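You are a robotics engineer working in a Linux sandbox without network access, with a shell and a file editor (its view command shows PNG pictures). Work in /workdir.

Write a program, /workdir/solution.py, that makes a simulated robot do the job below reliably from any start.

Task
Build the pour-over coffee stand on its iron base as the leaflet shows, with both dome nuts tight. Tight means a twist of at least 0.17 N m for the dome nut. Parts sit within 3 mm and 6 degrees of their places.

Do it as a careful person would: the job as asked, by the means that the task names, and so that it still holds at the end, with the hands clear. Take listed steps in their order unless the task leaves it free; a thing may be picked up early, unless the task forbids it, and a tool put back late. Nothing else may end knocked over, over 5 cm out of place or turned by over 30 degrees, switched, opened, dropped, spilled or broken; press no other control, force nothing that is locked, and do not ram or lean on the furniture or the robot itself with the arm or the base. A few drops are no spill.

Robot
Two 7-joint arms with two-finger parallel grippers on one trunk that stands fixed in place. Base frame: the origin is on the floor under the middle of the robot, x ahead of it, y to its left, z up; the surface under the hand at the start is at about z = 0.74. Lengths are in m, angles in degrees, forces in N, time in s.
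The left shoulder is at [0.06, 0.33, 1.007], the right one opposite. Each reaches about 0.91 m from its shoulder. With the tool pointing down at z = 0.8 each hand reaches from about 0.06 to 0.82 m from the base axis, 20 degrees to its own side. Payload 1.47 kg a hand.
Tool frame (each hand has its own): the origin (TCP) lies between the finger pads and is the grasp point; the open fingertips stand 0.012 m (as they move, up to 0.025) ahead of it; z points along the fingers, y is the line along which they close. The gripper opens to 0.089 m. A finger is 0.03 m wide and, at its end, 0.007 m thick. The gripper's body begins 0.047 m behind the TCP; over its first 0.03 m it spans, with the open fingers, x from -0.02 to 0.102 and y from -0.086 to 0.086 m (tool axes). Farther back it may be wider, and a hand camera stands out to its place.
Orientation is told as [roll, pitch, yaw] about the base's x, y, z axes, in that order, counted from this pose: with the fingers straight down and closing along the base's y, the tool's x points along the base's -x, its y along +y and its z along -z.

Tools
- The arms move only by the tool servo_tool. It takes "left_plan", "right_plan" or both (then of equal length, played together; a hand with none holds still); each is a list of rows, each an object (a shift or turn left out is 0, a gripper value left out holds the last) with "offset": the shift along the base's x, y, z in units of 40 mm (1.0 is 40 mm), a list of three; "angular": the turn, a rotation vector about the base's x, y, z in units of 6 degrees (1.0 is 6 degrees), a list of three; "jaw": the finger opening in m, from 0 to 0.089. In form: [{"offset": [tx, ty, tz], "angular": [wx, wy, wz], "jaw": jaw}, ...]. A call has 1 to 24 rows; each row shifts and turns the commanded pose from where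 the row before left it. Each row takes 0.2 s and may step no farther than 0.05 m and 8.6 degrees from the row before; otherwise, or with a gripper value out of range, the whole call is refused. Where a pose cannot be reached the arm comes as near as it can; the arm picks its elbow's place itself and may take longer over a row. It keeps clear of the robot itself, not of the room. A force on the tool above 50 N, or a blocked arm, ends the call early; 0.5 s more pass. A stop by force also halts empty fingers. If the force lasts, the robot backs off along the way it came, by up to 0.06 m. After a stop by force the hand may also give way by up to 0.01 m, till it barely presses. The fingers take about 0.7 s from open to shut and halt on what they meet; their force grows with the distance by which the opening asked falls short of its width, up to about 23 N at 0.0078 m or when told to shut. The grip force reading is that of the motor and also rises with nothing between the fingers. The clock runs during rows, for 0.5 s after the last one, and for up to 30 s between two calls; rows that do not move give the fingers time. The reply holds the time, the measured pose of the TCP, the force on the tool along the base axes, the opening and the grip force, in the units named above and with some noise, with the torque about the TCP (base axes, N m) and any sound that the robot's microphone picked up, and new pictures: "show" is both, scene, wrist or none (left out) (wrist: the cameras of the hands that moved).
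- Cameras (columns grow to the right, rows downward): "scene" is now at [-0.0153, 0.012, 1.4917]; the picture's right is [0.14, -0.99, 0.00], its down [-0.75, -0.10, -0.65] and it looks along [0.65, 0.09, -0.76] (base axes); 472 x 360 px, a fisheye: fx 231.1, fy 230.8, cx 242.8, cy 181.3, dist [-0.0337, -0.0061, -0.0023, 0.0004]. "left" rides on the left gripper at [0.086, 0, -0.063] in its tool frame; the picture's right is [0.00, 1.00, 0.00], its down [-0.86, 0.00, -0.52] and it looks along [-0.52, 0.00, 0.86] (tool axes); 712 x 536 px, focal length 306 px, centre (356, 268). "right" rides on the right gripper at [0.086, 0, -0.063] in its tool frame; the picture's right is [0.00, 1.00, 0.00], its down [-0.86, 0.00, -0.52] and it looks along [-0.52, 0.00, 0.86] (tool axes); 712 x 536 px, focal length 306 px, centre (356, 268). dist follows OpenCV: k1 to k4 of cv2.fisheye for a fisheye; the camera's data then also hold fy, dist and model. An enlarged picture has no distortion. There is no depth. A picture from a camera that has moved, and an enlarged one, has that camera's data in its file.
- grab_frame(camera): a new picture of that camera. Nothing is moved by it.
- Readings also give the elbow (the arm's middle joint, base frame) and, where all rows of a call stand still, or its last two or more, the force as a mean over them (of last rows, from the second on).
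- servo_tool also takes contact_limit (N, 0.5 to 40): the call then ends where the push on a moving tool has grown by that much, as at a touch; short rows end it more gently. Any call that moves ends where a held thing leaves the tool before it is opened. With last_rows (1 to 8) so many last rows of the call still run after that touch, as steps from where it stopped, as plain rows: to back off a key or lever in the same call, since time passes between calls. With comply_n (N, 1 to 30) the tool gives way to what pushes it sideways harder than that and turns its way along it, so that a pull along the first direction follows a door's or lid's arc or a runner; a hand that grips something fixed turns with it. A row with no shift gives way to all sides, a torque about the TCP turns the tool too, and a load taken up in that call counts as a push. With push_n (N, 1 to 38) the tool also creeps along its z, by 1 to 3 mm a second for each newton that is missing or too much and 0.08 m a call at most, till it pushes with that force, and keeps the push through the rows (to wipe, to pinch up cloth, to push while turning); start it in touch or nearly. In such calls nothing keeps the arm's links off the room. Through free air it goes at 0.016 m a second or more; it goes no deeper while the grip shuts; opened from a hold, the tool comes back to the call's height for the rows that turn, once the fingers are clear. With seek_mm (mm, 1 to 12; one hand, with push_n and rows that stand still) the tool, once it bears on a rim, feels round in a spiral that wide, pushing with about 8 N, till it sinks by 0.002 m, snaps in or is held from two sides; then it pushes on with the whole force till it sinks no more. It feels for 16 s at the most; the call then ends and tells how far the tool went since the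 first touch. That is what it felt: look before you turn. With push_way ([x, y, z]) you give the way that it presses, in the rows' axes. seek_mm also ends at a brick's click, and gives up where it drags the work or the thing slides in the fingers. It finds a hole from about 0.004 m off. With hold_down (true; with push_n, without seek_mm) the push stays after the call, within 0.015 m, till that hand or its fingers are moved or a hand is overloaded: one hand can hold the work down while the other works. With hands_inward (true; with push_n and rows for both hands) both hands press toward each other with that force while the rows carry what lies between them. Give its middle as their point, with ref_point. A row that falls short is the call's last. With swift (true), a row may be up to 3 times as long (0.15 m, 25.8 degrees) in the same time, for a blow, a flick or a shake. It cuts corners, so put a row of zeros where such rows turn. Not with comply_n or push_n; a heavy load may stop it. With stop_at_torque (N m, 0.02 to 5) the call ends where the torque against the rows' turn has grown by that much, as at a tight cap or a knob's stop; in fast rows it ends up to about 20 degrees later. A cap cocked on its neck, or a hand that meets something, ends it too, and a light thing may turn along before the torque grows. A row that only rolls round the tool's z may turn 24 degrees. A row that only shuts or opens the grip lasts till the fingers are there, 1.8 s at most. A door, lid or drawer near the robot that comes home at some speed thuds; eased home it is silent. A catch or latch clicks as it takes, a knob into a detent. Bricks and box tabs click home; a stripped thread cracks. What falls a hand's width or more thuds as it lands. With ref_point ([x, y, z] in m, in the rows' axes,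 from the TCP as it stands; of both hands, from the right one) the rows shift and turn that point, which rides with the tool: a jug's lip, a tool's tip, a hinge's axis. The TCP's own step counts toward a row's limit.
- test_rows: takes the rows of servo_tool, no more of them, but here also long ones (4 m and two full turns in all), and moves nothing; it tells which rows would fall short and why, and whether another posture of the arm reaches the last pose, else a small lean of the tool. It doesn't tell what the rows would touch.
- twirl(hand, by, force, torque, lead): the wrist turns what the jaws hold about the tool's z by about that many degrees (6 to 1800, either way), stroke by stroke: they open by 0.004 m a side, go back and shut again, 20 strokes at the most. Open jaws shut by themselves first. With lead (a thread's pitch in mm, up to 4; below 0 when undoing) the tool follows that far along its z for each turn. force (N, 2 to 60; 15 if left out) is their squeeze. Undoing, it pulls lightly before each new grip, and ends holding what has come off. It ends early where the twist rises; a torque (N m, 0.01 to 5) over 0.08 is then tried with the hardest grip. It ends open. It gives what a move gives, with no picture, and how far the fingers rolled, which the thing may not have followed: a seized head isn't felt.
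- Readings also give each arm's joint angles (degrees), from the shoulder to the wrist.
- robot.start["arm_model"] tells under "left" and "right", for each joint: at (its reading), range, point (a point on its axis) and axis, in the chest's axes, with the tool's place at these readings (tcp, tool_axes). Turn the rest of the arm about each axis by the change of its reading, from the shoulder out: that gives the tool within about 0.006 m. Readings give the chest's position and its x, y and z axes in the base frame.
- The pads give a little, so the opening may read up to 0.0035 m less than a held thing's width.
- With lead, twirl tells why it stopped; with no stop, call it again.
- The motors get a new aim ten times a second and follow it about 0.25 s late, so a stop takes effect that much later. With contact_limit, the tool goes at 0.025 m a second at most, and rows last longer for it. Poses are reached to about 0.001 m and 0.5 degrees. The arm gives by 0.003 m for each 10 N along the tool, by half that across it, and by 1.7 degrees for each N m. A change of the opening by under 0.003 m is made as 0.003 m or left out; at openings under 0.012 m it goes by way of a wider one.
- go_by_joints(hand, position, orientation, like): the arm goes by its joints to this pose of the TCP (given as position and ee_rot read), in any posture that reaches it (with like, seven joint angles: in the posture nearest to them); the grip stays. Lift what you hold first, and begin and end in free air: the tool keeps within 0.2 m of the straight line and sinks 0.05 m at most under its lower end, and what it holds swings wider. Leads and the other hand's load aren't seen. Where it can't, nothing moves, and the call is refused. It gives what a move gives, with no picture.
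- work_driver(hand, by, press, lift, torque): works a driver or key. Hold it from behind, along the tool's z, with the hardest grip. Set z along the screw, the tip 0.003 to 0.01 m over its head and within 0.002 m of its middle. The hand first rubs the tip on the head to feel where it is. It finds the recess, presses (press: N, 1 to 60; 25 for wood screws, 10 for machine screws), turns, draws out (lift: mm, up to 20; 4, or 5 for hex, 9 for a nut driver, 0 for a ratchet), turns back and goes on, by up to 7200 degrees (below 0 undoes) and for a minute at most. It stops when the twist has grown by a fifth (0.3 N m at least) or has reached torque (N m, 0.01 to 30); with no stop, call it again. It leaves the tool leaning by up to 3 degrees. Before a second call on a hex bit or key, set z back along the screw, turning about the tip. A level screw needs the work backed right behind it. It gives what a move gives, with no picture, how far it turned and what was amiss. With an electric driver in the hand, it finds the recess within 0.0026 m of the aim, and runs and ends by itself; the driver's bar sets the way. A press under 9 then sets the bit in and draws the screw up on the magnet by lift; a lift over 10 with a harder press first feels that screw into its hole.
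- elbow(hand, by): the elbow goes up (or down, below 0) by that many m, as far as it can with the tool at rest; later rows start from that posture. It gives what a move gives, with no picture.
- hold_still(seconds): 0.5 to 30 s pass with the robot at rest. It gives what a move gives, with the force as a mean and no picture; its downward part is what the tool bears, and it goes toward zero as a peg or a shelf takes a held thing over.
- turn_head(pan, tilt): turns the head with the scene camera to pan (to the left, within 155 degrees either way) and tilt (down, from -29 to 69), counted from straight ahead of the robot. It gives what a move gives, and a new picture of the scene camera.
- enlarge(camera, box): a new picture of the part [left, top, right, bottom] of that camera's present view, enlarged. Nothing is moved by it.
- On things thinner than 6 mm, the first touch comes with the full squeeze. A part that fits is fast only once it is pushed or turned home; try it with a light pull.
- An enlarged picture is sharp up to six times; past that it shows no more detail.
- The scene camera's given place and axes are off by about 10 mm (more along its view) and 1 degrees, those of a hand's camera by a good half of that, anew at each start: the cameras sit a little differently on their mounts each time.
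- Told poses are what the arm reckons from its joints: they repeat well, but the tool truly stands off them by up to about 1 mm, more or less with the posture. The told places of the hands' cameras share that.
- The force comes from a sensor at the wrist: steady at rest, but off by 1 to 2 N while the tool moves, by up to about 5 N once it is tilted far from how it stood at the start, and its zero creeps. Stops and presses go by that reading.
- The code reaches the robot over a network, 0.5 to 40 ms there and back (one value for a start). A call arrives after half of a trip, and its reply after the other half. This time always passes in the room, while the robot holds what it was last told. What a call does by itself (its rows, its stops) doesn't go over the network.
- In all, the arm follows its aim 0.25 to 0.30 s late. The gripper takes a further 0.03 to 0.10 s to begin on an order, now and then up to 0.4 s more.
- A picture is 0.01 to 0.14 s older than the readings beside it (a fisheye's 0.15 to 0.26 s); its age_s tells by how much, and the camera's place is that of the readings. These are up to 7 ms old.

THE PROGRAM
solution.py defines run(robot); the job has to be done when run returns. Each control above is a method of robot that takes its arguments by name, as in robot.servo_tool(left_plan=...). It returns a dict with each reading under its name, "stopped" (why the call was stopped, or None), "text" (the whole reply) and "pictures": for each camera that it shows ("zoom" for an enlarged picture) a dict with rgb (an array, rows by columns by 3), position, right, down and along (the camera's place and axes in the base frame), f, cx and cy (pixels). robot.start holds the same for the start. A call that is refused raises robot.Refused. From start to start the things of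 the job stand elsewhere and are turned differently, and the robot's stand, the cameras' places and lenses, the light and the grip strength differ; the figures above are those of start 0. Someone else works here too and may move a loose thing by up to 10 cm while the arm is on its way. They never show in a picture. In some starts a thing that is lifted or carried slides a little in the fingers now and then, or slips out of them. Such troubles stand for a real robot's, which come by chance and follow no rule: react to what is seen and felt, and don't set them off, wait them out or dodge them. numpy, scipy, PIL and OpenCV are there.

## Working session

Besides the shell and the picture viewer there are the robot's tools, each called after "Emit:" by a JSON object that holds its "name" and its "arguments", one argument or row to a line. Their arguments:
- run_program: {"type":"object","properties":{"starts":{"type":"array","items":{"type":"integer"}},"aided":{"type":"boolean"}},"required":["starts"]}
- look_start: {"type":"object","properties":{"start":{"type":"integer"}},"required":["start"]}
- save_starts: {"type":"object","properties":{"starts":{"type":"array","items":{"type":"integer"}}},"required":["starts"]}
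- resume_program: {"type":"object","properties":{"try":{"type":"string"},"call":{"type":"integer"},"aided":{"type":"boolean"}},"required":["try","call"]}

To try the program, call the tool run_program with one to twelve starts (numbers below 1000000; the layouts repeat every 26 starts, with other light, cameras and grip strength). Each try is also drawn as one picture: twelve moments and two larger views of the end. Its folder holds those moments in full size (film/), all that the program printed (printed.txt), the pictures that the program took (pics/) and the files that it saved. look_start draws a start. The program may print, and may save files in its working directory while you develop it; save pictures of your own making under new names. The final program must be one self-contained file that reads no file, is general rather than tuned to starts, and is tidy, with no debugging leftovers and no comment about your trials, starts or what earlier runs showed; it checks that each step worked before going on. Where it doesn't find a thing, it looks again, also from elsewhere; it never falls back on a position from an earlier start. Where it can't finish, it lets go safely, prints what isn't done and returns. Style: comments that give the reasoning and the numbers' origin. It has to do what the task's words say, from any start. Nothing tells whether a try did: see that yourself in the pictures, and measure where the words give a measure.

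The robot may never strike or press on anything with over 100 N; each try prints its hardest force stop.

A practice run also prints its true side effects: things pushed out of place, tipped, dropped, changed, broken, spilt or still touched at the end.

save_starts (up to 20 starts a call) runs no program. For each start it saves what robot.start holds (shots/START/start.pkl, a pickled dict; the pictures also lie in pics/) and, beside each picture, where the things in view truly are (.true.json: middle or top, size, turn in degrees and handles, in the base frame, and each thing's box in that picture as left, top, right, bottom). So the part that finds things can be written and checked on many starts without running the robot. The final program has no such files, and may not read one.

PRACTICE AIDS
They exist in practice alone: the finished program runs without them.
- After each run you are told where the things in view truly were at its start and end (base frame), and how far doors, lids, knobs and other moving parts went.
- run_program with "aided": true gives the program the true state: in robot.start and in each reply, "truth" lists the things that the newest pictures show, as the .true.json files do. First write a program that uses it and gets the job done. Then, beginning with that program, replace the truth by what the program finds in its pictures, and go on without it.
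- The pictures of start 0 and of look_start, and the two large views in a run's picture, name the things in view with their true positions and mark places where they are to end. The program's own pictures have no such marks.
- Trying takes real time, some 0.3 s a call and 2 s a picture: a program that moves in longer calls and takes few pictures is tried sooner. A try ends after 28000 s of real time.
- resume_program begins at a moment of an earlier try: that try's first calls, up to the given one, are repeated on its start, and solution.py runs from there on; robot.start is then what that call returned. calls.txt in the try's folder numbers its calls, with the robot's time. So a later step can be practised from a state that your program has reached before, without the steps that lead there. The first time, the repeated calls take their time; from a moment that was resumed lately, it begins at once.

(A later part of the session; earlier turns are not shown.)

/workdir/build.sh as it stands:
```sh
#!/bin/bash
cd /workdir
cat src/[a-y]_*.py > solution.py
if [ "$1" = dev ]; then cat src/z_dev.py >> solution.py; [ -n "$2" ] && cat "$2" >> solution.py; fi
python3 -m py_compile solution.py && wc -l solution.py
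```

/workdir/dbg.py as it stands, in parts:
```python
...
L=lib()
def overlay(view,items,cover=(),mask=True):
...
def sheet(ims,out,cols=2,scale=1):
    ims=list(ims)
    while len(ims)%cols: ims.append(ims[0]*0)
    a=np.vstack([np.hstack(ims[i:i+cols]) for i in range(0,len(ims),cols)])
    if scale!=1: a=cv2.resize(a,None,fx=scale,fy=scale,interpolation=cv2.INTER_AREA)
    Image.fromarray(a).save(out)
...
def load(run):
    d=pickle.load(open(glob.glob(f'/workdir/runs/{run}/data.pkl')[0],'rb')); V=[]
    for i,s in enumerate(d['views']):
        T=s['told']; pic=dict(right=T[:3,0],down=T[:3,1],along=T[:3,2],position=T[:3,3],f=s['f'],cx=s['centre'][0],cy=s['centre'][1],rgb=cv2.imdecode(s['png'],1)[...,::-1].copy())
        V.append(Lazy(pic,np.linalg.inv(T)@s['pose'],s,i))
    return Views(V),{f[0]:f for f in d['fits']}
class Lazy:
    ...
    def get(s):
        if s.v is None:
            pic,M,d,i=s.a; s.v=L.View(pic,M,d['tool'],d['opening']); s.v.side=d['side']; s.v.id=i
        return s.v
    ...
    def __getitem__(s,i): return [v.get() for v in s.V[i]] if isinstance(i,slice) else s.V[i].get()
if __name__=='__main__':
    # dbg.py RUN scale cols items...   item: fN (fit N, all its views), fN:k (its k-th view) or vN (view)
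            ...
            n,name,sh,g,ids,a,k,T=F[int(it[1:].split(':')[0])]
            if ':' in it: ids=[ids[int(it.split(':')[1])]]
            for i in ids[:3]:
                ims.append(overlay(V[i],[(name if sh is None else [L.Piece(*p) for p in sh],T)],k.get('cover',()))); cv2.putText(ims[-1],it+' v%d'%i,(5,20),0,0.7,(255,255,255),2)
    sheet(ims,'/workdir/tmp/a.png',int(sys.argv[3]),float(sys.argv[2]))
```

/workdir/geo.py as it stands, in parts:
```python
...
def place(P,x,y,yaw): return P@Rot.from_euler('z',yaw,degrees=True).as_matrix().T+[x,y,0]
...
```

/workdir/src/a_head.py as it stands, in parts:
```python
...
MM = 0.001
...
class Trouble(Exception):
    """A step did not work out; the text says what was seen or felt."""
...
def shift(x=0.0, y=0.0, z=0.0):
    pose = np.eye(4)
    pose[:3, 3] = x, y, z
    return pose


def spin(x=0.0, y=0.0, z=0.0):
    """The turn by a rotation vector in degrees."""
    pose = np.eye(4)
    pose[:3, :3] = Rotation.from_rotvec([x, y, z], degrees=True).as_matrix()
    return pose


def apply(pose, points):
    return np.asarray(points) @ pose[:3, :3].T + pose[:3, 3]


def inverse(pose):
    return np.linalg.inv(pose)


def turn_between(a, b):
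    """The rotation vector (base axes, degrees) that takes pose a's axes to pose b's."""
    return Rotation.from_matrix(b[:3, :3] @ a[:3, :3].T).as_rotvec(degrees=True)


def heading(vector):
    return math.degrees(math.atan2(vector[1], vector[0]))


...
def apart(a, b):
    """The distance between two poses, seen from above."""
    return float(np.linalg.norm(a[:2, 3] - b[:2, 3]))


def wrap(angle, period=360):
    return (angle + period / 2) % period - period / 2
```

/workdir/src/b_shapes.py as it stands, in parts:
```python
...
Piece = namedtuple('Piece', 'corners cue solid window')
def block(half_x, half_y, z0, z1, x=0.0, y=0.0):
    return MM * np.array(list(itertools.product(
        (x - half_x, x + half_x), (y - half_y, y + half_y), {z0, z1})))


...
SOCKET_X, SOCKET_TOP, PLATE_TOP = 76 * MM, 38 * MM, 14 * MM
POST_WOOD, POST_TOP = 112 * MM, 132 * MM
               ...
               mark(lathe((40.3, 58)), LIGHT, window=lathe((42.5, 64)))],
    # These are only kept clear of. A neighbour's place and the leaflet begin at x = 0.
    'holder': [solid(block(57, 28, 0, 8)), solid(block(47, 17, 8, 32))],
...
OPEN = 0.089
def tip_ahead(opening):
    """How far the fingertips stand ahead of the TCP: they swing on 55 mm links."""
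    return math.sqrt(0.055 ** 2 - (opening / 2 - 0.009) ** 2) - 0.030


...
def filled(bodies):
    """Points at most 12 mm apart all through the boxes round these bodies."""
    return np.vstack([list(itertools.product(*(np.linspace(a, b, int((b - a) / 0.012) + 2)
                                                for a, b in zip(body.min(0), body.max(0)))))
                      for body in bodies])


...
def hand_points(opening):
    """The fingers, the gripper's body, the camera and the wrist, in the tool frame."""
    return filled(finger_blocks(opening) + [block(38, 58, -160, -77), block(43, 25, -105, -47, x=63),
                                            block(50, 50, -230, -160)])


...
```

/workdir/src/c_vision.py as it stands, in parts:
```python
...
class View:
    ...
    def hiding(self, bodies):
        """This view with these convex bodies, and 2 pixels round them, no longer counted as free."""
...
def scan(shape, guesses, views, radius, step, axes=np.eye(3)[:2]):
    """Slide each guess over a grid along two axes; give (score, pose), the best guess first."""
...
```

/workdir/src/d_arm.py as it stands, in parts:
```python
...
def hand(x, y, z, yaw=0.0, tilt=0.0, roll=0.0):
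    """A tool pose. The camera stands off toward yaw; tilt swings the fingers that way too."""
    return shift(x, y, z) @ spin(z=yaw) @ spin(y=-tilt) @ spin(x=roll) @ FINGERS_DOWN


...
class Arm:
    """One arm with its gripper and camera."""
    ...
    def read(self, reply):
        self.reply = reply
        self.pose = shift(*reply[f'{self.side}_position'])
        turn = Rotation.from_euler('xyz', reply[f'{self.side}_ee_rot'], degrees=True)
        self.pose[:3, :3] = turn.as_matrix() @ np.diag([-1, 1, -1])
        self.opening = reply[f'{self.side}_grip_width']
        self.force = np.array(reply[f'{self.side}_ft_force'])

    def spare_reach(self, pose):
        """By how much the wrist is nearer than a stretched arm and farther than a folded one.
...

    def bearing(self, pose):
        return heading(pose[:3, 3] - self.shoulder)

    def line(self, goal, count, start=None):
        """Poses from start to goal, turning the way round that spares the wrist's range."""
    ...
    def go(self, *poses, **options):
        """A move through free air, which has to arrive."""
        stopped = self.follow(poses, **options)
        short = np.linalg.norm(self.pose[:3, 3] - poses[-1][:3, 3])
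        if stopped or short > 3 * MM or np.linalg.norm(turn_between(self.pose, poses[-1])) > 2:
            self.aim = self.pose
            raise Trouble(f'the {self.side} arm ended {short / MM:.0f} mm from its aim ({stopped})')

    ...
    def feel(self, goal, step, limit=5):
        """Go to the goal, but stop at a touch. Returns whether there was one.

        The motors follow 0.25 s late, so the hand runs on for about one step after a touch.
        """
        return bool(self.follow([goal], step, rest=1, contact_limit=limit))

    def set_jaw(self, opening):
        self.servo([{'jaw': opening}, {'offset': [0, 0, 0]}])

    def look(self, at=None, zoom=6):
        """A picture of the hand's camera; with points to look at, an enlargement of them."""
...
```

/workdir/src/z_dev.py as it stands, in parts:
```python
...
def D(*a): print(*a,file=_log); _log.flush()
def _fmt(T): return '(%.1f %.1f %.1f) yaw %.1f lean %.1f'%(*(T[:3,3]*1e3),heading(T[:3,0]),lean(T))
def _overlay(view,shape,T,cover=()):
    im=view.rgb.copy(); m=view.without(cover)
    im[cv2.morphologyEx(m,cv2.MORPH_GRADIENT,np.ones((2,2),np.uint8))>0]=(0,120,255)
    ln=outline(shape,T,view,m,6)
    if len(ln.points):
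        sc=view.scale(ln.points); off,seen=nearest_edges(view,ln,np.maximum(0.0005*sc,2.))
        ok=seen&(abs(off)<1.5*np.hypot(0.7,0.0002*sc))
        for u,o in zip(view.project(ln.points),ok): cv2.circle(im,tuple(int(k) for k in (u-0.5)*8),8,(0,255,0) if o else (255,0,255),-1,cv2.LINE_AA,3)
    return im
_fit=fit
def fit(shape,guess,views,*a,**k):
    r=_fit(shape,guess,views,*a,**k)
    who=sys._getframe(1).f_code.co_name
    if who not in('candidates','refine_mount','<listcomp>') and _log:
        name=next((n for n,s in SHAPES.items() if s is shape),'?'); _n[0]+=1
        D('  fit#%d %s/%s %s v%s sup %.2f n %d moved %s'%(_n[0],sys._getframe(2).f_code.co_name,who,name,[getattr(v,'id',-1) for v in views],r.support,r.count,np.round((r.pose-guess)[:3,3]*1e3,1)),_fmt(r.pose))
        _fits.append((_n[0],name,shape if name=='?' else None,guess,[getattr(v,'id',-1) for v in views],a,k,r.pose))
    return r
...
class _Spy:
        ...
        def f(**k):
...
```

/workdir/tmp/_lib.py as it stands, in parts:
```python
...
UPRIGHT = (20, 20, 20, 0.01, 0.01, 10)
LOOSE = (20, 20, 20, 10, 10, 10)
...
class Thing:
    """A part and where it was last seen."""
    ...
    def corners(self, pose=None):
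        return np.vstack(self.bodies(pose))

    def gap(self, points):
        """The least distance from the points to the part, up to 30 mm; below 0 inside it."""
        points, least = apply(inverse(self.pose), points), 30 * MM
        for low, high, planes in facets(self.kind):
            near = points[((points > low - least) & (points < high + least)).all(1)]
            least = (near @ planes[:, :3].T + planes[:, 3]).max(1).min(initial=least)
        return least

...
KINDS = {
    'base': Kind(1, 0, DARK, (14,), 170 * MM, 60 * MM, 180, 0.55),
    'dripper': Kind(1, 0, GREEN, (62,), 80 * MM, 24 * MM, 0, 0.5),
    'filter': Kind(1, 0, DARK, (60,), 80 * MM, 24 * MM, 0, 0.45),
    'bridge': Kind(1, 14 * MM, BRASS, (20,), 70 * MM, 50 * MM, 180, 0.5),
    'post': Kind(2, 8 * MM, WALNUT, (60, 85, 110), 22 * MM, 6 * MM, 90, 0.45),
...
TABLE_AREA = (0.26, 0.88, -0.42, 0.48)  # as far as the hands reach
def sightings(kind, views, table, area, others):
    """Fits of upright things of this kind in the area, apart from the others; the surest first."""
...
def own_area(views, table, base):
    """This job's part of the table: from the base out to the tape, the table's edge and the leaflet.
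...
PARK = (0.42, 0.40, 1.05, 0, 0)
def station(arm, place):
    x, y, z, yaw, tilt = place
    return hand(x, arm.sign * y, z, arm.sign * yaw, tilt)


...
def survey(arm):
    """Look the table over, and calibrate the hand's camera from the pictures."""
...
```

```bash
cd /workdir && python3 - <<'EOF'
p='src/d_arm.py'; s=open(p).read()
s=s.replace('''    def bearing(self, pose):''','''    def leaned(self, pose, spare=4 * MM):
        """The pose, leaned outward just as far as a stretched arm calls for."""
        outward = spin(z=self.bearing(pose))[:3, 1]
        for angle in np.arange(0, 30, 0.5):
            leaning = spin(*-angle * outward) @ pose
            leaning[:3, 3] = pose[:3, 3]
            if self.spare_reach(leaning) >= spare:
                return leaning
        return pose

    def bearing(self, pose):''')
open(p,'w').write(s)
EOF
cat > src/f_plan.py <<'EOF'


# ---------------------------------------------------------------- choosing grips and ways

def pinch(radius, height, slope, depth):
    """Both ways to take a cone's wall: along the wall, with the tips this deep under the rim."""
    rim = shift(0, radius, height) @ spin(x=-slope) @ shift(z=tip_ahead(0) - depth)
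    return [rim @ hand(0, 0, 0, yaw) for yaw in (0, 180)]


# For each kind: the tool's possible poses in the part's frame, the opening to come with, the
# least and greatest opening read when it is held, and the lift that takes it out of its place.
Grip = namedtuple('Grip', 'tools opening widths lift')
GRIPS = {
    # Tilted by 35 degrees, the camera looks straight down past the post into the socket.
    'post': Grip([hand(0, 0, 100 * MM, tilt=35)], 40 * MM, (12 * MM, 18 * MM), 40 * MM),
    # The tilt keeps the knuckles behind the posts, between which the beaker goes.
    'beaker': Grip([hand(0, 0, 75 * MM, tilt=tilt) for tilt in (35, 45, 15)], 82 * MM, (55 * MM, 63 * MM), 30 * MM),
    # Across the ring, with the tips 4 mm under it.
    'bridge': Grip([hand(0, 0, tip_ahead(70 * MM) - 4 * MM, tilt=tilt) for tilt in (0, 12)],
                   OPEN, (65 * MM, 72 * MM), 30 * MM),
    # In line with the tool, to be twirled; the tips stay 2.5 mm over the table and the bridge.
    'nut': Grip([hand(0, 0, tip_ahead(24 * MM) + 2.5 * MM)], 40 * MM, (20 * MM, 26 * MM), 30 * MM),
    # Both cones are wider than the jaws. The filter ends only 13 mm above the dripper's rim.
    'dripper': Grip(pinch(43 * MM, 66 * MM, 20, 22 * MM), 28 * MM, (1.5 * MM, 9 * MM), 30 * MM),
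    'filter': Grip(pinch(42.7 * MM, 64 * MM, 22, 9 * MM), 24 * MM, (1 * MM, 9 * MM), 30 * MM),
}
AMPLE = 10 * MM  # more room or reach than this makes a grip no better


def clearance(poses, points, things):
    """How near points that ride with the tool come to the things, over these tool poses."""
    return min(thing.gap(apply(pose, points)) for pose in poses for thing in things)


def best_turn(arm, kind, tool, pose, things):
    """(merit, turn about the part's axis) for the best way to hold a part that stands at the pose.

    The merit is the tightest of the margins: to other things, of the reach, of the wrist's range.
    """
    options = []
    for yaw in np.arange(0, 360, KINDS[kind].period or 15):
        low = pose @ spin(z=yaw) @ tool
        high = shift(z=GRIPS[kind].lift) @ low
        wrist = abs(wrap(heading(low[:3, 0]) - arm.bearing(low)))
        reach = min(arm.spare_reach(low), arm.spare_reach(high))
        merit = min(reach / 2, (135 - wrist) * 0.3 * MM, AMPLE)
        if merit > -AMPLE:
            merit = min(merit, clearance([low, high], hand_points(GRIPS[kind].opening), things) - 2 * MM)
        options.append((merit - wrist * 0.01 * MM + min(reach, 0.1) / 100, yaw))
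    return max(options)


Plan = namedtuple('Plan', 'merit arm tool pick_turn put_turn')


def best_plan(arms, kind, start, end, things):
    """The best arm and grip to take a part from one pose to another."""
    plans = []
    for arm, (rank, tool) in itertools.product(arms, enumerate(GRIPS[kind].tools)):
        (at_start, pick_turn), (at_end, put_turn) = (best_turn(arm, kind, tool, pose, things) for pose in (start, end))
        merit = min(at_start, at_end) + (at_start + at_end) / 10 - rank * 0.5 * MM
        plans.append(Plan(merit, arm, tool, pick_turn, put_turn))
    return max(plans, key=lambda plan: plan.merit)


def way_across(arm, goal, points, things):
    """The level part of the way to the goal: as low as leaves 12 mm to everything in between."""
    for height in np.arange(max(arm.aim[2, 3], goal[2, 3]), 1.2, 0.01):
        start, end = (shift(z=height - pose[2, 3]) @ pose for pose in (arm.aim, goal))
        count = 2 + int(apart(start, end) / 0.02 + np.linalg.norm(turn_between(start, end)) / 15)
        poses = [arm.leaned(pose) for pose in [start] + arm.line(end, count, start)]
        if clearance(poses, points, things) > 12 * MM:
            return poses
    raise Trouble('there is no free way')
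EOF
cat > src/g_job.py <<'EOF'


# ---------------------------------------------------------------- the job

# Where a part goes: the part that takes it, the pose in that one's frame, and how far above
# that pose the two can first touch.
Seat = namedtuple('Seat', 'kind host offset depth')
NEAR = (20, 20, 2, 0.01, 0.01, 10)


class Job:
    def __init__(self, robot):
        self.arms = [Arm(robot, side) for side in ('left', 'right')]
        self.arm = self.arms[0]
        self.parts, self.fixtures, self.stand = [], [], []
        self.held = self.grip = None

    def of_kind(self, kind):
        return [part for part in self.parts if part.kind == kind]

    def others(self, *things):
        return [thing for thing in self.parts + self.fixtures if thing not in things]

    def look_round(self):
        """Survey the table with both hands and find all parts."""
        left, right = self.arms
        right.go(shift(0, -0.2, 0.03) @ right.aim, step=0.045)
        own_views = [survey(arm) for arm in self.arms]
        views, self.area = own_views[0] + own_views[1], TABLE_AREA
        for kind, facts in KINDS.items():
            found = sightings(kind, views, left.table, self.area, self.parts)[:facts.count]
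            if sum(seen.support > facts.support for seen in found) < facts.count:
                raise Trouble(f'no {kind} was found')
            self.parts += [Thing(kind, seen.pose) for seen in found]
            if kind == 'base':
                base = self.parts[0]
                self.area = own_area(views, left.table, base)
                # Each arm is off in height by its own millimetre or two.
                for arm, own in zip(self.arms, own_views):
                    arm.table = fit(base.shape, base.pose, own, UPRIGHT).pose[2, 3]
        self.stand = [base]
        (a, b), bridge = [post.pose[:3, 3] for post in self.of_kind('post')], self.of_kind('bridge')[0].pose
        _, back, low, high = self.area
        self.fixtures = [
            Thing('holder', shift(*(a + b)[:2] / 2, left.table) @ spin(z=heading(a - b))),
            Thing('rest', shift(z=-KINDS['bridge'].foot) @ bridge),
            Thing('leaflet', shift(back, 0, left.table)),
            Thing('neighbour', shift(0.6, low, left.table) @ spin(z=-90)),
            Thing('neighbour', shift(0.6, high, left.table) @ spin(z=90))]

    # ------------------------------------------------------------ moving about

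    def use(self, arm):
        """Work with this arm from now on; the other one makes way."""
        if arm is not self.arm:
            self.travel(station(self.arm, PARK))
            for thing in self.others():
                thing.pose = shift(z=arm.table - self.arm.table) @ thing.pose
            self.arm = arm

    def travel(self, goal, jaw=None):
        """Up, across and down to the goal, in separate calls so that no corner is cut."""
        arm = self.arm
        points = hand_points(OPEN if self.held is None else GRIPS[self.held.kind].opening)
        if self.held is not None:
            points = np.vstack([points, filled(self.held.bodies(self.grip))])
        across = way_across(arm, goal, points, self.others(self.held))
        if across[0][2, 3] > arm.aim[2, 3] + MM:
            arm.go(across[0], rest=0)
        arm.go(*across[1:], jaw=jaw, rest=1)
        arm.go(arm.leaned(goal))

    # ------------------------------------------------------------ measuring

    def see(self, thing, views, freedom=NEAR, slack=4 * MM):
        """Fit the thing near where it is expected, leaving out what stands in front of it."""
        middle, clear = thing.corners().mean(0), []
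        for view in views:
            eye = view.pose[:3, 3]
            bodies = [body for other in self.parts if other not in (thing, self.held) for body in other.bodies()
                      if np.linalg.norm(body.mean(0) - eye) < np.linalg.norm(middle - eye)
                      and body[:, 2].max() > thing.pose[2, 3] + 10 * MM]
            if self.held not in (None, thing):
                bodies += self.held.bodies(view.tool @ self.grip)
            clear.append(view.hiding(bodies))
        _, pose = scan(thing.shape, [thing.pose], clear, slack, MM)[0]
        return fit(thing.shape, pose, clear, freedom)

    def locate(self, thing, views):
        """Bring a standing thing's pose up to date."""
        seen = self.see(thing, views)
        if seen.support < 0.4:
            raise Trouble(f'the {thing.kind} is not where it was')
        change = seen.pose @ inverse(thing.pose)
        for moved in self.stand if thing in self.stand else [thing]:
            moved.pose = change @ moved.pose

    def measure_grip(self, views):
        """See how the held part sits in the fingers."""
        part, tool = self.held, self.arm.pose
        part.pose = tool @ self.grip
        seen = self.see(part, views, (20, 20, 20, 10, 10, 10 if part.kind == 'bridge' else 0.3))
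        if seen.support < 0.3:
            raise Trouble(f'the {part.kind} is not seen in the fingers')
        part.pose, self.grip = seen.pose, inverse(tool) @ seen.pose

    # ------------------------------------------------------------ taking and setting down

    def take(self, part, plan):
        arm, grip = self.arm, GRIPS[part.kind]

        def goal():
            return part.pose @ spin(z=plan.pick_turn) @ plan.tool

        lowest = apply(goal(), hand_points(grip.opening))[:, 2].min()
        above = shift(z=part.corners()[:, 2].max() + 15 * MM - lowest)
        self.travel(above @ goal(), jaw=grip.opening)
        self.locate(part, [arm.look(), arm.look(part.corners())])
        arm.go(arm.leaned(above @ goal()))
        if arm.feel(goal(), 5 * MM):
            raise Trouble(f'the fingers met something on their way to the {part.kind}')
        self.locate(part, [arm.look()])
        arm.set_jaw(0)
        if not grip.widths[0] < arm.opening < grip.widths[1]:
            raise Trouble(f'the fingers closed to {arm.opening / MM:.0f} mm on the {part.kind}')
        self.held, self.grip = part, inverse(arm.pose) @ part.pose
        arm.go(arm.leaned(shift(z=grip.lift) @ arm.aim), step=0.01)

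    def tool_for(self, pose, nominal):
        """The tool pose that brings the held part to the pose, turned as near to nominal as may be."""
        period = KINDS[self.held.kind].period
        turn = heading((inverse(pose) @ nominal @ self.grip)[:3, 0])
        turn -= wrap(turn, period) if period else 0
        return pose @ spin(z=turn) @ inverse(self.grip)

    def put(self, seat, plan):
        arm, part = self.arm, self.held

        def goal(height):
            pose = seat.host.pose @ seat.offset
            return shift(z=height) @ self.tool_for(pose, pose @ spin(z=plan.put_turn) @ plan.tool)

        self.travel(goal(seat.depth + 15 * MM))
        for attempt in range(4):
            for _ in range(3):
                spot = apply(seat.host.pose @ seat.offset, block(25, 25, 0, 45))
                views = [arm.look()] + ([arm.look(spot)] if part.kind in ('post', 'nut') else [])
                self.measure_grip(views)
                self.locate(seat.host, views)
                miss = apart(part.pose, seat.host.pose @ seat.offset)
                arm.go(arm.leaned(goal(seat.depth + 12 * MM)))
                if miss < 3 * MM:
                    break
            arm.go(goal(seat.depth + 3 * MM), step=0.005)
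            D('  off', np.round((arm.pose - arm.aim)[:3, 3] * 1e3, 2), np.round(turn_between(arm.aim, arm.pose), 2))
            touched = arm.feel(goal(-4 * MM), 1.5 * MM)
            left = (arm.pose @ self.grip - seat.host.pose @ seat.offset)[2, 3]
            D('  left', touched, round(left * 1e3, 2))
            if left < 2.5 * MM or part.kind == 'nut':
                return
            arm.go(arm.leaned(goal(seat.depth + 12 * MM)), step=0.01)
        raise Trouble(f'the {part.kind} does not go into its place')

    def release(self):
        arm, part = self.arm, self.held
        part.pose = arm.pose @ self.grip
        arm.set_jaw(min(GRIPS[part.kind].opening, arm.opening + 14 * MM))
        self.held = None
        lowest = apply(arm.pose, hand_points(OPEN))[:, 2].min()
        arm.go(arm.leaned(shift(z=part.corners()[:, 2].max() + 20 * MM - lowest) @ arm.aim), step=0.015)

    def fit_part(self, seat, part=None):
        pose = seat.host.pose @ seat.offset
        options = [(best_plan(self.arms, part.kind, part.pose, pose, self.others(part)), part)
                   for part in self.of_kind(seat.kind) if part not in self.stand]
        plan, part = max(options, key=lambda option: option[0].merit)
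        D('PLAN', seat.kind, plan.arm.side, round(plan.merit * 1e3, 1), plan.pick_turn, plan.put_turn, _fmt(part.pose))
        self.use(plan.arm)
        self.take(part, plan)
        self.put(seat, plan)
        self.release()
        part.pose = pose @ spin(z=heading((inverse(pose) @ part.pose)[:3, 0]))
        self.stand.append(part)
        self.see(part, [self.arm.look()], LOOSE)
        return part


def run(robot):
    job = Job(robot)
    job.look_round()
    base = job.stand[0]
    posts = [job.fit_part(Seat('post', base, shift(x, 0, PLATE_TOP), SOCKET_TOP - PLATE_TOP)) for x in (SOCKET_X, -SOCKET_X)]
    job.fit_part(Seat('beaker', base, shift(z=PLATE_TOP), 6 * MM))
    bridge = job.fit_part(Seat('bridge', base, shift(z=PLATE_TOP + POST_WOOD), POST_TOP - POST_WOOD))
    dripper = job.fit_part(Seat('dripper', bridge, shift(z=-2 * MM), 10 * MM))
    job.fit_part(Seat('filter', dripper, shift(z=16.5 * MM), 50 * MM))
    job.travel(station(job.arm, PARK))
EOF
python3 - <<'EOF'
p='/workdir/src/z_dev.py'; s=open(p).read()
a=s.index('def _overlay'); b=s.index('_fit=fit')
s=s[:a]+s[b:]
s=s.replace("'candidates','refine_mount'","'sightings','refine_mount'")
s=s.replace("[getattr(v,'id',-1) for v in views],a,k,r.pose))","[getattr(v,'id',-1) for v in views],a,dict(k,free=[np.packbits(v.free) for v in views] if len(views)<4 else None),r.pose))")
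open(p,'w').write(s)
p='/workdir/dbg.py'; s=open(p).read()
a=s.index("            if ':' in it:"); b=s.index("    sheet(ims,'/workdir/tmp/a.png'")
s=s[:a]+'''            ks=[int(it.split(':')[1])] if ':' in it else range(min(3,len(ids)))
            for j in ks:
                v=fitview(V,F[n],j)
                ims.append(overlay(v,[(name if sh is None else [L.Piece(*p) for p in sh],T)])); cv2.putText(ims[-1],it+' v%d'%ids[j],(5,20),0,0.7,(255,255,255),2)
'''+s[b:]
s=s.replace("if __name__=='__main__':","""def fitview(V,f,j):
    import copy
    v=copy.copy(V[f[4][j]]); fr=f[6].get('free')
    if fr is not None: v.free=np.unpackbits(fr[j])[:v.free.size].reshape(v.free.shape)
    return v
if __name__=='__main__':""")
open(p,'w').write(s)
EOF
./build.sh dev
```

```text
1038 solution.py
```

Emit:
{"name": "run_program", "arguments": {
  "starts": [3],
  "aided": true
}}

```text
start 3: the program ran to its end; ended at 149 s after 98 calls; force stops 0; side effects: po post0 is still touched; picture: runs/007_start3/film.png
truly, at the start (base frame, m): iron stand base middle [0.665, 0.0, 0.759], turned -90.0 degrees; walnut post middle [0.776, 0.13, 0.814], turned -89.0 degrees; walnut post middle [0.777, 0.07, 0.814], turned -89.0 degrees; glass beaker middle [0.578, 0.195, 0.786], turned 95.0 degrees; brass bridge middle [0.515, -0.002, 0.758], turned -57.0 degrees; teal dripper middle [0.45, -0.16, 0.773], turned 178.0 degrees; mesh filter middle [0.688, -0.184, 0.772], turned -16.0 degrees; dome nut middle [0.456, 0.178, 0.75], turned 22.0 degrees; dome nut middle [0.692, 0.15, 0.75], turned 24.0 degrees; bridge rest middle [0.515, -0.002, 0.747], turned -57.0 degrees; crank grip middle [0.565, -0.288, 0.758], turned -90.0 degrees; crank nut middle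 [0.645, -0.278, 0.749], turned -90.0 degrees; mill crank middle [0.565, -0.391, 0.751], turned -90.0 degrees; crank spacer middle [0.645, -0.335, 0.744], turned -90.0 degrees; red tape gun middle [0.569, 0.454, 0.769], turned 10.0 degrees; grind setting ring middle [0.645, -0.4, 0.75], turned -90.0 degrees
truly, at the end (base frame, m): iron stand base middle [0.665, 0.0, 0.759], turned -90.0 degrees; walnut post middle [0.663, -0.073, 0.862], turned -90.0 degrees; walnut post middle [0.665, 0.077, 0.82], turned -90.0 degrees; glass beaker middle [0.578, 0.195, 0.786], turned 95.0 degrees; brass bridge middle [0.515, -0.002, 0.758], turned -57.0 degrees; teal dripper middle [0.45, -0.16, 0.773], turned 178.0 degrees; mesh filter middle [0.688, -0.184, 0.772], turned -16.0 degrees; dome nut middle [0.692, 0.15, 0.75], turned 24.0 degrees; bridge rest middle [0.515, -0.002, 0.747], turned -57.0 degrees; crank nut middle [0.645, -0.278, 0.749], turned -90.0 degrees; post holder middle [0.777, 0.101, 0.756], turned -89.0 degrees; crank grip middle [0.565, -0.288, 0.758], turned -90.0 degrees; leaflet middle [0.921, 0.019, 0.873], turned -91.0 degrees; spoked bearing ring middle [0.725, -0.298, 0.75], turned -90.0 degrees; crank spacer middle [0.645, -0.335, 0.744], turned -90.0 degrees; mill crank middle [0.565, -0.391, 0.751], turned -90.0 degrees
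truly, parts that move: brown carton right bottom flap turns from 90 (shut) to 0 (open) degrees: -0 at the start, -0 to -0 on the way, -0 at the end
CRASH t(x, 0, PLATE_TOP), SOCKET_TOP - PLATE_TOP)) for x in (SOCKET_X, -SOCKET_X)]
             ~~~~~~~~~~~~^^^^^^^^^^^^^^^^^^^^^^^^^^^^^^^^^^^^^^^^^^^^^^^^^^^^^^^^^^^^^^^^^^^^
  File "solution.py", line 969, in fit_part
    self.put(seat, plan)
    ~~~~~~~~^^^^^^^^^^^^
  File "solution.py", line 943, in put
    arm.go(goal(seat.depth + 3 * MM), step=0.005)
    ~~~~~~^^^^^^^^^^^^^^^^^^^^^^^^^^^^^^^^^^^^^^^
  File "solution.py", line 553, in go
    raise Trouble(f'the {self.side} arm ended {short / MM:.0f} mm from its aim ({stopped})')
<run_path>.Trouble: the left arm ended 10 mm from its aim (None)
```

```bash
cd /workdir && sed -n '17,200p' runs/007_start3/log.txt | cut -c1-260
```

```text
31 t56 R survey<look_round  [420.5, -399.9, 1048.9] F [-0.1, 0.2, 0.2] T [-0.04, -0.02, 0.0] jaw 88.7/0 q [100, 40, -129, 123, 29, 86, -39]  
  fit#1 run/look_round base v[0, 1, 2, 3, 4, 5, 6] sup 0.97 n 3251 moved [-0. -0.  0.] (664.2 -0.2 738.5) yaw 90.1 lean 0.0
  fit#2 run/look_round base v[7, 8, 9, 10, 11, 12, 13] sup 0.93 n 3455 moved [0.9 0.3 0.8] (665.2 0.2 739.3) yaw 90.2 lean 0.0
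PLAN post left 5.2 0 270 (776.9 70.4 746.4) yaw 2.3 lean 0.0
32 t74 L travel<take  [724.6, 116.7, 1050.0] F [0.3, 0.6, 0.1] T [-0.08, 0.04, -0.03] jaw 39.5/0 q [160, -36, -120, 79, -53, 59, 48]  
33 t76 L travel<take  [775.4, 68.6, 1049.8] F [0.2, 0.3, 0.0] T [-0.03, 0.03, -0.02] jaw 39.5/0 q [175, -47, -126, 61, -62, 61, 50]  
34 t78 L travel<take  [775.9, 69.1, 922.4] F [0.7, 0.6, 0.2] T [-0.06, 0.11, -0.05] jaw 39.5/0 q [172, -52, -130, 73, -71, 49, 61]  
  fit#3 locate/see post v[14, 15] sup 0.73 n 264 moved [0.3 0.1 0.9] (777.3 70.5 747.3) yaw 1.1 lean 0.0
37 t79 L take<fit_part  [775.6, 68.8, 923.1] F [0.6, 0.2, -0.1] T [-0.02, 0.06, -0.01] jaw 39.5/0 q [171, -52, -130, 74, -71, 48, 60]  
38 t83 L feel<take {'contact_limit': 5} [775.9, 69.2, 847.5] F [0.5, 0.1, -0.1] T [-0.02, 0.05, -0.01] jaw 39.5/0 q [170, -59, -130, 75, -81, 45, 66]  
  fit#4 locate/see post v[16] sup 0.78 n 119 moved [-0.  -0.2 -0.2] (777.2 70.3 747.1) yaw 1.0 lean 0.0
40 t85 L set_jaw<take  [775.9, 69.2, 847.3] F [0.7, 0.2, -0.3] T [-0.03, 0.07, -0.01] jaw 16.0/28 q [170, -59, -130, 75, -81, 45, 66]  
41 t86 L take<fit_part  [775.6, 68.8, 888.2] F [0.2, 0.7, 0.0] T [-0.09, 0.05, -0.05] jaw 16.0/28 q [169, -57, -127, 75, -78, 48, 63]  
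42 t87 L travel<put  [776.3, 69.2, 901.3] F [0.9, 0.2, -0.2] T [-0.03, 0.12, -0.02] jaw 16.0/28 q [169, -56, -126, 74, -77, 49, 62]  
43 t90 L travel<put  [660.9, 73.5, 902.1] F [0.7, 0.1, 0.1] T [-0.01, 0.12, -0.01] jaw 16.0/28 q [156, -38, -120, 105, -79, 43, 77]  
44 t91 L travel<put  [661.1, 73.1, 892.5] F [0.6, 0.6, -0.5] T [-0.07, 0.06, -0.05] jaw 16.0/28 q [156, -39, -121, 105, -81, 43, 78]  
  fit#5 measure_grip/see post v[17, 18] sup 0.73 n 155 moved [-0.5  0.4 -3.1] (661.9 73.6 789.2) yaw 0.1 lean 0.1
  fit#6 locate/see base v[17, 18] sup 0.99 n 674 moved [-0.1  0.5  0.2] (665.1 0.3 738.7) yaw 90.2 lean 0.0
47 t92 L put<fit_part  [662.7, 74.3, 892.4] F [0.1, 0.6, -0.1] T [-0.07, 0.03, -0.04] jaw 16.0/28 q [156, -39, -121, 105, -81, 43, 78]  
  fit#7 measure_grip/see post v[19, 20] sup 0.73 n 142 moved [ 0.  -0.3  5. ] (662.5 74.5 794.1) yaw 0.1 lean 1.0
  fit#8 locate/see base v[19, 20] sup 0.95 n 663 moved [-0.2  0.   0.2] (664.9 0.3 738.8) yaw 90.2 lean 0.0
50 t93 L put<fit_part  [660.8, 75.3, 887.1] F [0.8, 0.4, -0.4] T [-0.05, 0.08, -0.03] jaw 16.0/28 q [156, -39, -122, 106, -83, 41, 80]  
51 t95 L put<fit_part  [661.4, 74.7, 878.1] F [0.7, 0.5, -0.1] T [-0.06, 0.11, -0.04] jaw 16.0/28 q [158, -39, -124, 105, -84, 40, 81]  
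  off [-1.75 -1.75  0.05] [ 0.01  0.08 -0.15]
52 t96 L feel<put {'contact_limit': 5} [661.9, 74.5, 877.5] F [0.6, 0.8, 0.6] T [-0.09, 0.09, -0.06] jaw 16.0/28 q [158, -40, -124, 105, -84, 40, 82] STOP stopped in row 4 (left hand): the force on the tool changed by as much as was asked; the commanded pose n
  left True 26.44
53 t97 L put<fit_part  [663.1, 77.1, 886.9] F [0.7, 0.2, -0.3] T [-0.02, 0.09, -0.02] jaw 16.0/28 q [157, -39, -123, 105, -82, 41, 80]  
  fit#9 measure_grip/see post v[21, 22] sup 0.89 n 161 moved [ 1.4 -0.5 -5.2] (665.9 76.5 783.5) yaw 0.1 lean 1.4
  fit#10 locate/see base v[21, 22] sup 0.95 n 652 moved [ 0.1 -0.2 -0.2] (665.0 0.2 738.6) yaw 90.2 lean 0.0
56 t99 L put<fit_part  [663.8, 77.0, 891.4] F [0.5, 0.6, -0.4] T [-0.08, 0.05, -0.04] jaw 16.0/28 q [157, -39, -122, 104, -80, 42, 77]  
57 t100 L put<fit_part  [664.1, 77.1, 882.9] F [0.4, 0.7, 0.2] T [-0.08, 0.09, -0.05] jaw 16.0/28 q [157, -40, -123, 104, -81, 42, 78]  
  off [-0.33  0.96 -0.12] [-0.13 -0.16 -0.15]
58 t105 L feel<put {'contact_limit': 5} [664.4, 76.2, 853.5] F [-0.6, 1.1, 3.0] T [-0.05, 0.12, -0.04] jaw 16.0/28 q [159, -43, -125, 104, -86, 41, 82]  
  left False -2.52
59 t106 L set_jaw<release  [664.3, 77.4, 851.4] F [0.8, 0.1, 0.1] T [-0.01, 0.11, 0.0] jaw 30.0/0 q [159, -43, -125, 104, -86, 41, 82]  
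60 t108 L release<fit_part  [663.7, 76.9, 921.6] F [0.7, 0.3, 0.0] T [-0.03, 0.09, -0.02] jaw 30.0/0 q [155, -37, -119, 104, -76, 44, 74]  
  fit#11 fit_part/see post v[23] sup 0.89 n 79 moved [-0.7 -1.1  3.9] (663.4 75.8 756.4) yaw 0.6 lean 1.3
PLAN post left 12.8 0 270 (776.2 130.4 746.2) yaw -0.3 lean 0.0
62 t111 L travel<take  [776.4, 131.0, 921.2] F [0.9, 0.6, -0.3] T [-0.08, 0.1, -0.05] jaw 40.1/0 q [159, -51, -124, 81, -75, 46, 57]  
63 t112 L travel<take  [776.3, 131.1, 921.3] F [0.9, 0.5, -0.2] T [-0.05, 0.1, -0.04] jaw 40.1/0 q [159, -51, -124, 81, -75, 46, 57]  
  fit#12 locate/see post v[24, 25] sup 0.75 n 271 moved [-0.2 -0.1  0.9] (776.0 130.3 747.1) yaw 1.0 lean 0.0
66 t113 L take<fit_part  [776.6, 130.9, 922.2] F [0.8, 0.7, 0.1] T [-0.08, 0.12, -0.05] jaw 40.1/0 q [160, -51, -124, 81, -75, 46, 58]  
67 t117 L feel<take {'contact_limit': 5} [775.8, 131.0, 846.7] F [0.5, 0.5, -0.4] T [-0.06, 0.02, -0.03] jaw 40.1/0 q [161, -57, -128, 82, -83, 41, 65]  
  fit#13 locate/see post v[26] sup 0.89 n 124 moved [-0.4 -0.2 -0.3] (775.7 130.0 746.8) yaw 1.1 lean 0.0
69 t118 L set_jaw<take  [775.8, 130.9, 846.7] F [0.4, 0.2, -0.2] T [-0.07, 0.03, -0.03] jaw 16.0/28 q [161, -57, -128, 82, -83, 41, 65]  
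70 t120 L take<fit_part  [775.8, 131.1, 887.2] F [0.4, 0.6, -0.3] T [-0.08, 0.06, -0.05] jaw 16.0/28 q [161, -53, -127, 82, -78, 43, 61]  
71 t121 L travel<put  [775.8, 130.6, 911.6] F [0.1, 0.3, -0.4] T [-0.03, 0.02, -0.03] jaw 16.0/28 q [160, -52, -125, 82, -76, 45, 59]  
72 t125 L travel<put  [665.9, -74.0, 911.5] F [0.5, 0.3, -0.5] T [-0.04, 0.06, -0.01] jaw 16.0/28 q [175, -63, -105, 81, -96, 71, 79]  
73 t126 L travel<put  [665.2, -73.8, 891.6] F [0.8, 0.2, 0.2] T [-0.02, 0.14, -0.01] jaw 16.0/28 q [175, -65, -106, 81, -97, 69, 80]  
  fit#14 measure_grip/see post v[27, 28] sup 0.70 n 168 moved [ 2.2  1.  -0.8] (667.2 -72.8 791.0) yaw 0.2 lean 1.1
  fit#15 locate/see base v[27, 28] sup 0.97 n 436 moved [0.1 0.1 0.2] (665.1 0.3 738.7) yaw 90.2 lean 0.0
76 t127 L put<fit_part  [665.3, -75.0, 889.6] F [0.5, 0.6, -0.1] T [-0.07, 0.07, -0.04] jaw 16.0/28 q [175, -65, -106, 81, -97, 69, 80]  
  fit#16 measure_grip/see post v[29, 30] sup 0.78 n 159 moved [ 1.1 -1.3 -0.5] (666.8 -76.1 788.5) yaw 0.2 lean 1.1
  fit#17 locate/see base v[29, 30] sup 0.98 n 469 moved [-0.2 -0.2  0.3] (664.9 0.1 739.1) yaw 90.1 lean 0.0
79 t128 L put<fit_part  [665.9, -74.8, 890.7] F [0.2, -0.1, -0.2] T [0.01, 0.05, 0.0] jaw 16.0/27 q [175, -68, -102, 80, -99, 73, 78]  
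80 t130 L put<fit_part  [665.7, -74.9, 881.0] F [0.7, 0.6, -0.4] T [-0.06, 0.08, -0.04] jaw 16.0/28 q [175, -68, -103, 80, -99, 72, 79]  
  off [ 0.61  1.09 -0.23] [-0.01  0.02  0.03]
81 t132 L feel<put {'contact_limit': 5} [665.4, -75.6, 876.7] F [0.7, 0.4, 0.6] T [-0.06, 0.1, -0.02] jaw 16.0/27 q [175, -69, -103, 80, -100, 72, 79] STOP stopped in row 7 (left hand): the force on the tool changed by as much as was asked; the commanded pose 
  left True 22.47
82 t133 L put<fit_part  [665.1, -75.7, 890.5] F [0.0, 0.3, -0.2] T [-0.04, 0.02, -0.02] jaw 16.0/28 q [175, -68, -102, 80, -99, 73, 78]  
  fit#18 measure_grip/see post v[31, 32] sup 0.75 n 154 moved [ 0.7 -0.6 -5.1] (666.7 -76.3 784.2) yaw 0.2 lean 1.8
  fit#19 locate/see base v[31, 32] sup 0.98 n 477 moved [ 0.2  0.2 -0.3] (665.1 0.3 738.8) yaw 90.1 lean 0.0
85 t135 L put<fit_part  [667.1, -75.7, 894.6] F [0.5, 0.3, -0.1] T [-0.04, 0.09, -0.01] jaw 16.0/28 q [175, -75, -94, 78, -105, 80, 75]  
86 t136 L put<fit_part  [667.2, -75.5, 886.1] F [0.9, 0.1, -0.4] T [-0.02, 0.11, 0.0] jaw 16.0/28 q [175, -75, -94, 78, -105, 79, 75]  
  off [0.19 0.35 0.03] [-0.14 -0.28 -0.  ]
87 t139 L feel<put {'contact_limit': 5} [666.6, -76.1, 876.6] F [0.8, 0.1, 0.5] T [-0.01, 0.1, 0.0] jaw 16.0/28 q [175, -76, -95, 78, -106, 79, 76] STOP stopped in row 10 (left hand): the force on the tool changed by as much as was asked; the commanded pose no
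  left True 17.52
88 t140 L put<fit_part  [667.2, -75.1, 895.0] F [0.5, 0.6, -0.4] T [-0.07, 0.04, -0.04] jaw 16.0/28 q [175, -78, -90, 77, -108, 83, 74]  
  fit#20 measure_grip/see post v[33, 34] sup 0.67 n 168 moved [0.5 0.5 1.6] (667.5 -74.4 790.3) yaw 0.1 lean 0.6
  fit#21 locate/see base v[33, 34] sup 0.96 n 478 moved [-0.2  0.   0.3] (664.9 0.4 739.1) yaw 90.2 lean 0.0
91 t141 L put<fit_part  [666.6, -73.3, 893.6] F [0.4, 0.1, -0.5] T [-0.02, 0.03, -0.01] jaw 16.0/28 q [175, -78, -90, 77, -108, 84, 74]  
92 t143 L put<fit_part  [666.1, -75.4, 884.6] F [0.3, 0.6, -0.5] T [-0.07, 0.03, -0.03] jaw 16.0/28 q [175, -80, -89, 77, -110, 84, 74]  
  off [ 0.14  0.68 -0.12] [ 0.23 -0.12 -0.09]
93 t145 L feel<put {'contact_limit': 5} [666.1, -76.0, 876.5] F [0.7, 0.6, 0.7] T [-0.09, 0.09, -0.03] jaw 16.0/27 q [175, -80, -90, 78, -110, 83, 74] STOP stopped in row 10 (left hand): the force on the tool changed by as much as was asked; the commanded pose
  left True 18.78
94 t147 L put<fit_part  [665.6, -75.1, 893.6] F [0.6, 0.6, -0.5] T [-0.07, 0.05, -0.04] jaw 16.0/28 q [175, -79, -89, 77, -109, 84, 73]  
  fit#22 measure_grip/see post v[35, 36] sup 0.64 n 157 moved [ 2.4 -0.5 -0.5] (667.2 -75.5 788.5) yaw 0.1 lean 1.3
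  fit#23 locate/see base v[35, 36] sup 0.97 n 508 moved [-0.1 -0.2 -0. ] (664.8 0.2 739.0) yaw 90.2 lean 0.0
97 t148 L put<fit_part  [665.3, -73.2, 894.3] F [0.2, 0.3, -0.1] T [-0.05, 0.04, -0.02] jaw 16.0/28 q [175, -80, -86, 77, -110, 86, 72]  
98 t149 L put<fit_part  [665.3, -73.2, 894.4] F [0.3, 0.6, 0.0] T [-0.07, 0.05, -0.04] jaw 16.0/28 q [175, -80, -86, 77, -110, 86, 72]  ['left hand out of reach, approached as far as the arm can: row 1 (row 1: joint 1 at its end (1 is at the shoulder); short b
Traceback (most recent call last):
  File "solution.py", line 1036, in run
    try: (globals().get('dev') or _run)(_Spy(robot))
         ~~~~~~~~~~~~~~~~~~~~~~~~~~~~~~^^^^^^^^^^^^^
  File "solution.py", line 981, in run
    posts = [job.fit_part(Seat('post', base, shift(x, 0, PLATE_TOP), SOCKET_TOP - PLATE_TOP)) for x in (SOCKET_X, -SOCKET_X)]
             ~~~~~~~~~~~~^^^^^^^^^^^^^^^^^^^^^^^^^^^^^^^^^^^^^^^^^^^^^^^^^^^^^^^^^^^^^^^^^^^^
  File "solution.py", line 969, in fit_part
    self.put(seat, plan)
    ~~~~~~~~^^^^^^^^^^^^
  File "solution.py", line 943, in put
    arm.go(goal(seat.depth + 3 * MM), step=0.005)
    ~~~~~~^^^^^^^^^^^^^^^^^^^^^^^^^^^^^^^^^^^^^^^
  File "solution.py", line 553, in go
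    raise Trouble(f'the {self.side} arm ended {short / MM:.0f} mm from its aim ({stopped})')
<run_path>.Trouble: the left arm ended 10 mm from its aim (None)

real 120.36326766014099
```

```bash
cd /workdir && grep -h "STOP" runs/007_start3/log.txt | head -1 | cut -c150-; tail -22 runs/007_start3/log.txt | grep "out of reach" | cut -c140-; sed -n '1,16p' runs/007_start3/log.txt | sed 's/F .*q / q /' ; python3 - <<'EOF'
import pickle,numpy as np
s=pickle.load(open('/workdir/shots/3/start.pkl','rb'))
m=s['arm_model']
for side in m:
    print(side, {k:v for k,v in m[side].items() if k!='joints'} if isinstance(m[side],dict) else m[side])
    for j in m[side].get('joints',[]): print('  ',j)
EOF
```

```text
 STOP stopped in row 4 (left hand): the force on the tool changed by as much as was asked; the commanded pose now lies on the row's line, as far along as the tool got ["stopped in row 4 (left hand): the force on the tool changed by as much as was asked; the commanded pose now lies on the row's line, as far along as the tool got"]
eft hand out of reach, approached as far as the arm can: row 1 (row 1: joint 1 at its end (1 is at the shoulder); short by 0.005 m and 0.0 degrees)']
1 t2 R look_round<run  [436.6, -353.5, 1032.9]  q [66, -39, -53, 123, -30, 83, -155]  
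2 t5 L survey<look_round  [520.1, 79.4, 1000.6]  q [39, 9, -12, 99, 2, 70, -153]  
4 t9 L survey<look_round  [619.4, 220.0, 979.9]  q [26, 20, -18, 90, 6, 71, -158]  
6 t12 L survey<look_round  [619.9, 60.1, 980.1]  q [42, 33, -25, 72, 13, 78, -71]  
8 t16 L survey<look_round  [619.9, 159.9, 979.8]  q [51, 28, -44, 84, 20, 74, 4]  
10 t19 L survey<look_round  [729.9, 19.8, 980.5]  q [61, 42, -46, 81, 20, 35, 18]  
12 t22 L survey<look_round  [720.3, 219.6, 980.6]  q [50, 24, -43, 105, 21, 23, -3]  
14 t26 L survey<look_round  [520.1, 140.2, 1020.3]  q [82, -19, -51, 126, -37, 48, 51]  
16 t29 L survey<look_round  [419.9, 399.9, 1049.5]  q [65, -46, -52, 122, -35, 90, 22]  
17 t33 R survey<look_round  [520.4, -79.5, 1000.0]  q [85, 19, -65, 99, 18, 73, -164]  
19 t36 R survey<look_round  [619.3, -220.1, 979.4]  q [57, 32, -61, 88, 28, 76, -172]  
21 t40 R survey<look_round  [619.4, -60.4, 979.2]  q [64, 48, -67, 70, 43, 87, -86]  
23 t43 R survey<look_round  [620.2, -160.5, 979.2]  q [67, 53, -84, 82, 52, 89, -12]  
25 t46 R survey<look_round  [730.2, -19.7, 979.2]  q [74, 67, -83, 77, 67, 53, -1]  
27 t50 R survey<look_round  [720.9, -220.0, 979.2]  q [73, 56, -84, 100, 74, 47, -30]  
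29 t53 R survey<look_round  [519.8, -139.9, 1018.5]  q [115, 58, -111, 124, 59, 63, -16]  
left {'at': [39.22, -12.64, -13.75, 125.71, -3.24, 66.72, -152.96], 'range': [[-175.0, 175.0], [-116.0, 118.0], [-175.0, 175.0], [-3.0, 181.0], [-175.0, 175.0], [-95.0, 178.0], [-175.0, 175.0]], 'point': [[0.06, 0.33, 0.0], [0.06, 0.33, 0.0], [0.0103, 0.3705, 0.2859], [0.0568, 0.3488, 0.2971], [0.366, 0.1956, 0.2322], [0.366, 0.1956, 0.2322], [0.4335, 0.161, 0.135]], 'axis': [[0.0, 0.0, -1.0], [0.6323, 0.7747, 0.0], [0.1696, -0.1384, -0.9758], [0.4345, 0.8992, -0.052], [-0.8173, 0.4178, 0.3969], [0.4552, 0.8904, -0.0002], [0.0016, -0.0006, 1.0]], 'slides': [False, False, False, False, False, False, False], 'tcp': [0.4333, 0.1611, -0.0148], 'tool_axes': [[-1.0, 0.0006, 0.0016], [0.0006, 1.0, 0.0006], [-0.0016, 0.0006, -1.0]]}
right {'at': [83.32, -19.61, -51.71, 122.66, -16.22, 70.57, -141.18], 'range': [[-175.0, 175.0], [-116.0, 118.0], [-175.0, 175.0], [-3.0, 181.0], [-175.0, 175.0], [-95.0, 178.0], [-175.0, 175.0]], 'point': [[0.06, -0.33, 0.0], [0.06, -0.33, 0.0], [0.0486, -0.4277, 0.276], [0.0931, -0.402, 0.2869], [0.3775, -0.2009, 0.243], [0.3775, -0.2009, 0.243], [0.4367, -0.1533, 0.1459]], 'axis': [[0.0, 0.0, 1.0], [-0.9932, 0.1164, 0.0], [-0.0391, -0.3333, 0.942], [-0.5294, 0.8065, 0.2634], [0.7346, 0.591, -0.3332], [-0.6268, 0.7791, 0.0], [-0.0006, -0.0004, -1.0]], 'slides': [False, False, False, False, False, False, False], 'tcp': [0.4366, -0.1534, -0.0039], 'tool_axes': [[-1.0, 0.0, 0.0006], [0.0, 1.0, -0.0004], [-0.0006, -0.0004, -1.0]]}
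```

```bash
cd /workdir && python3 dbg.py 007_start3 0.7 3 f5 f7 f9
```

```text
(no output)
```

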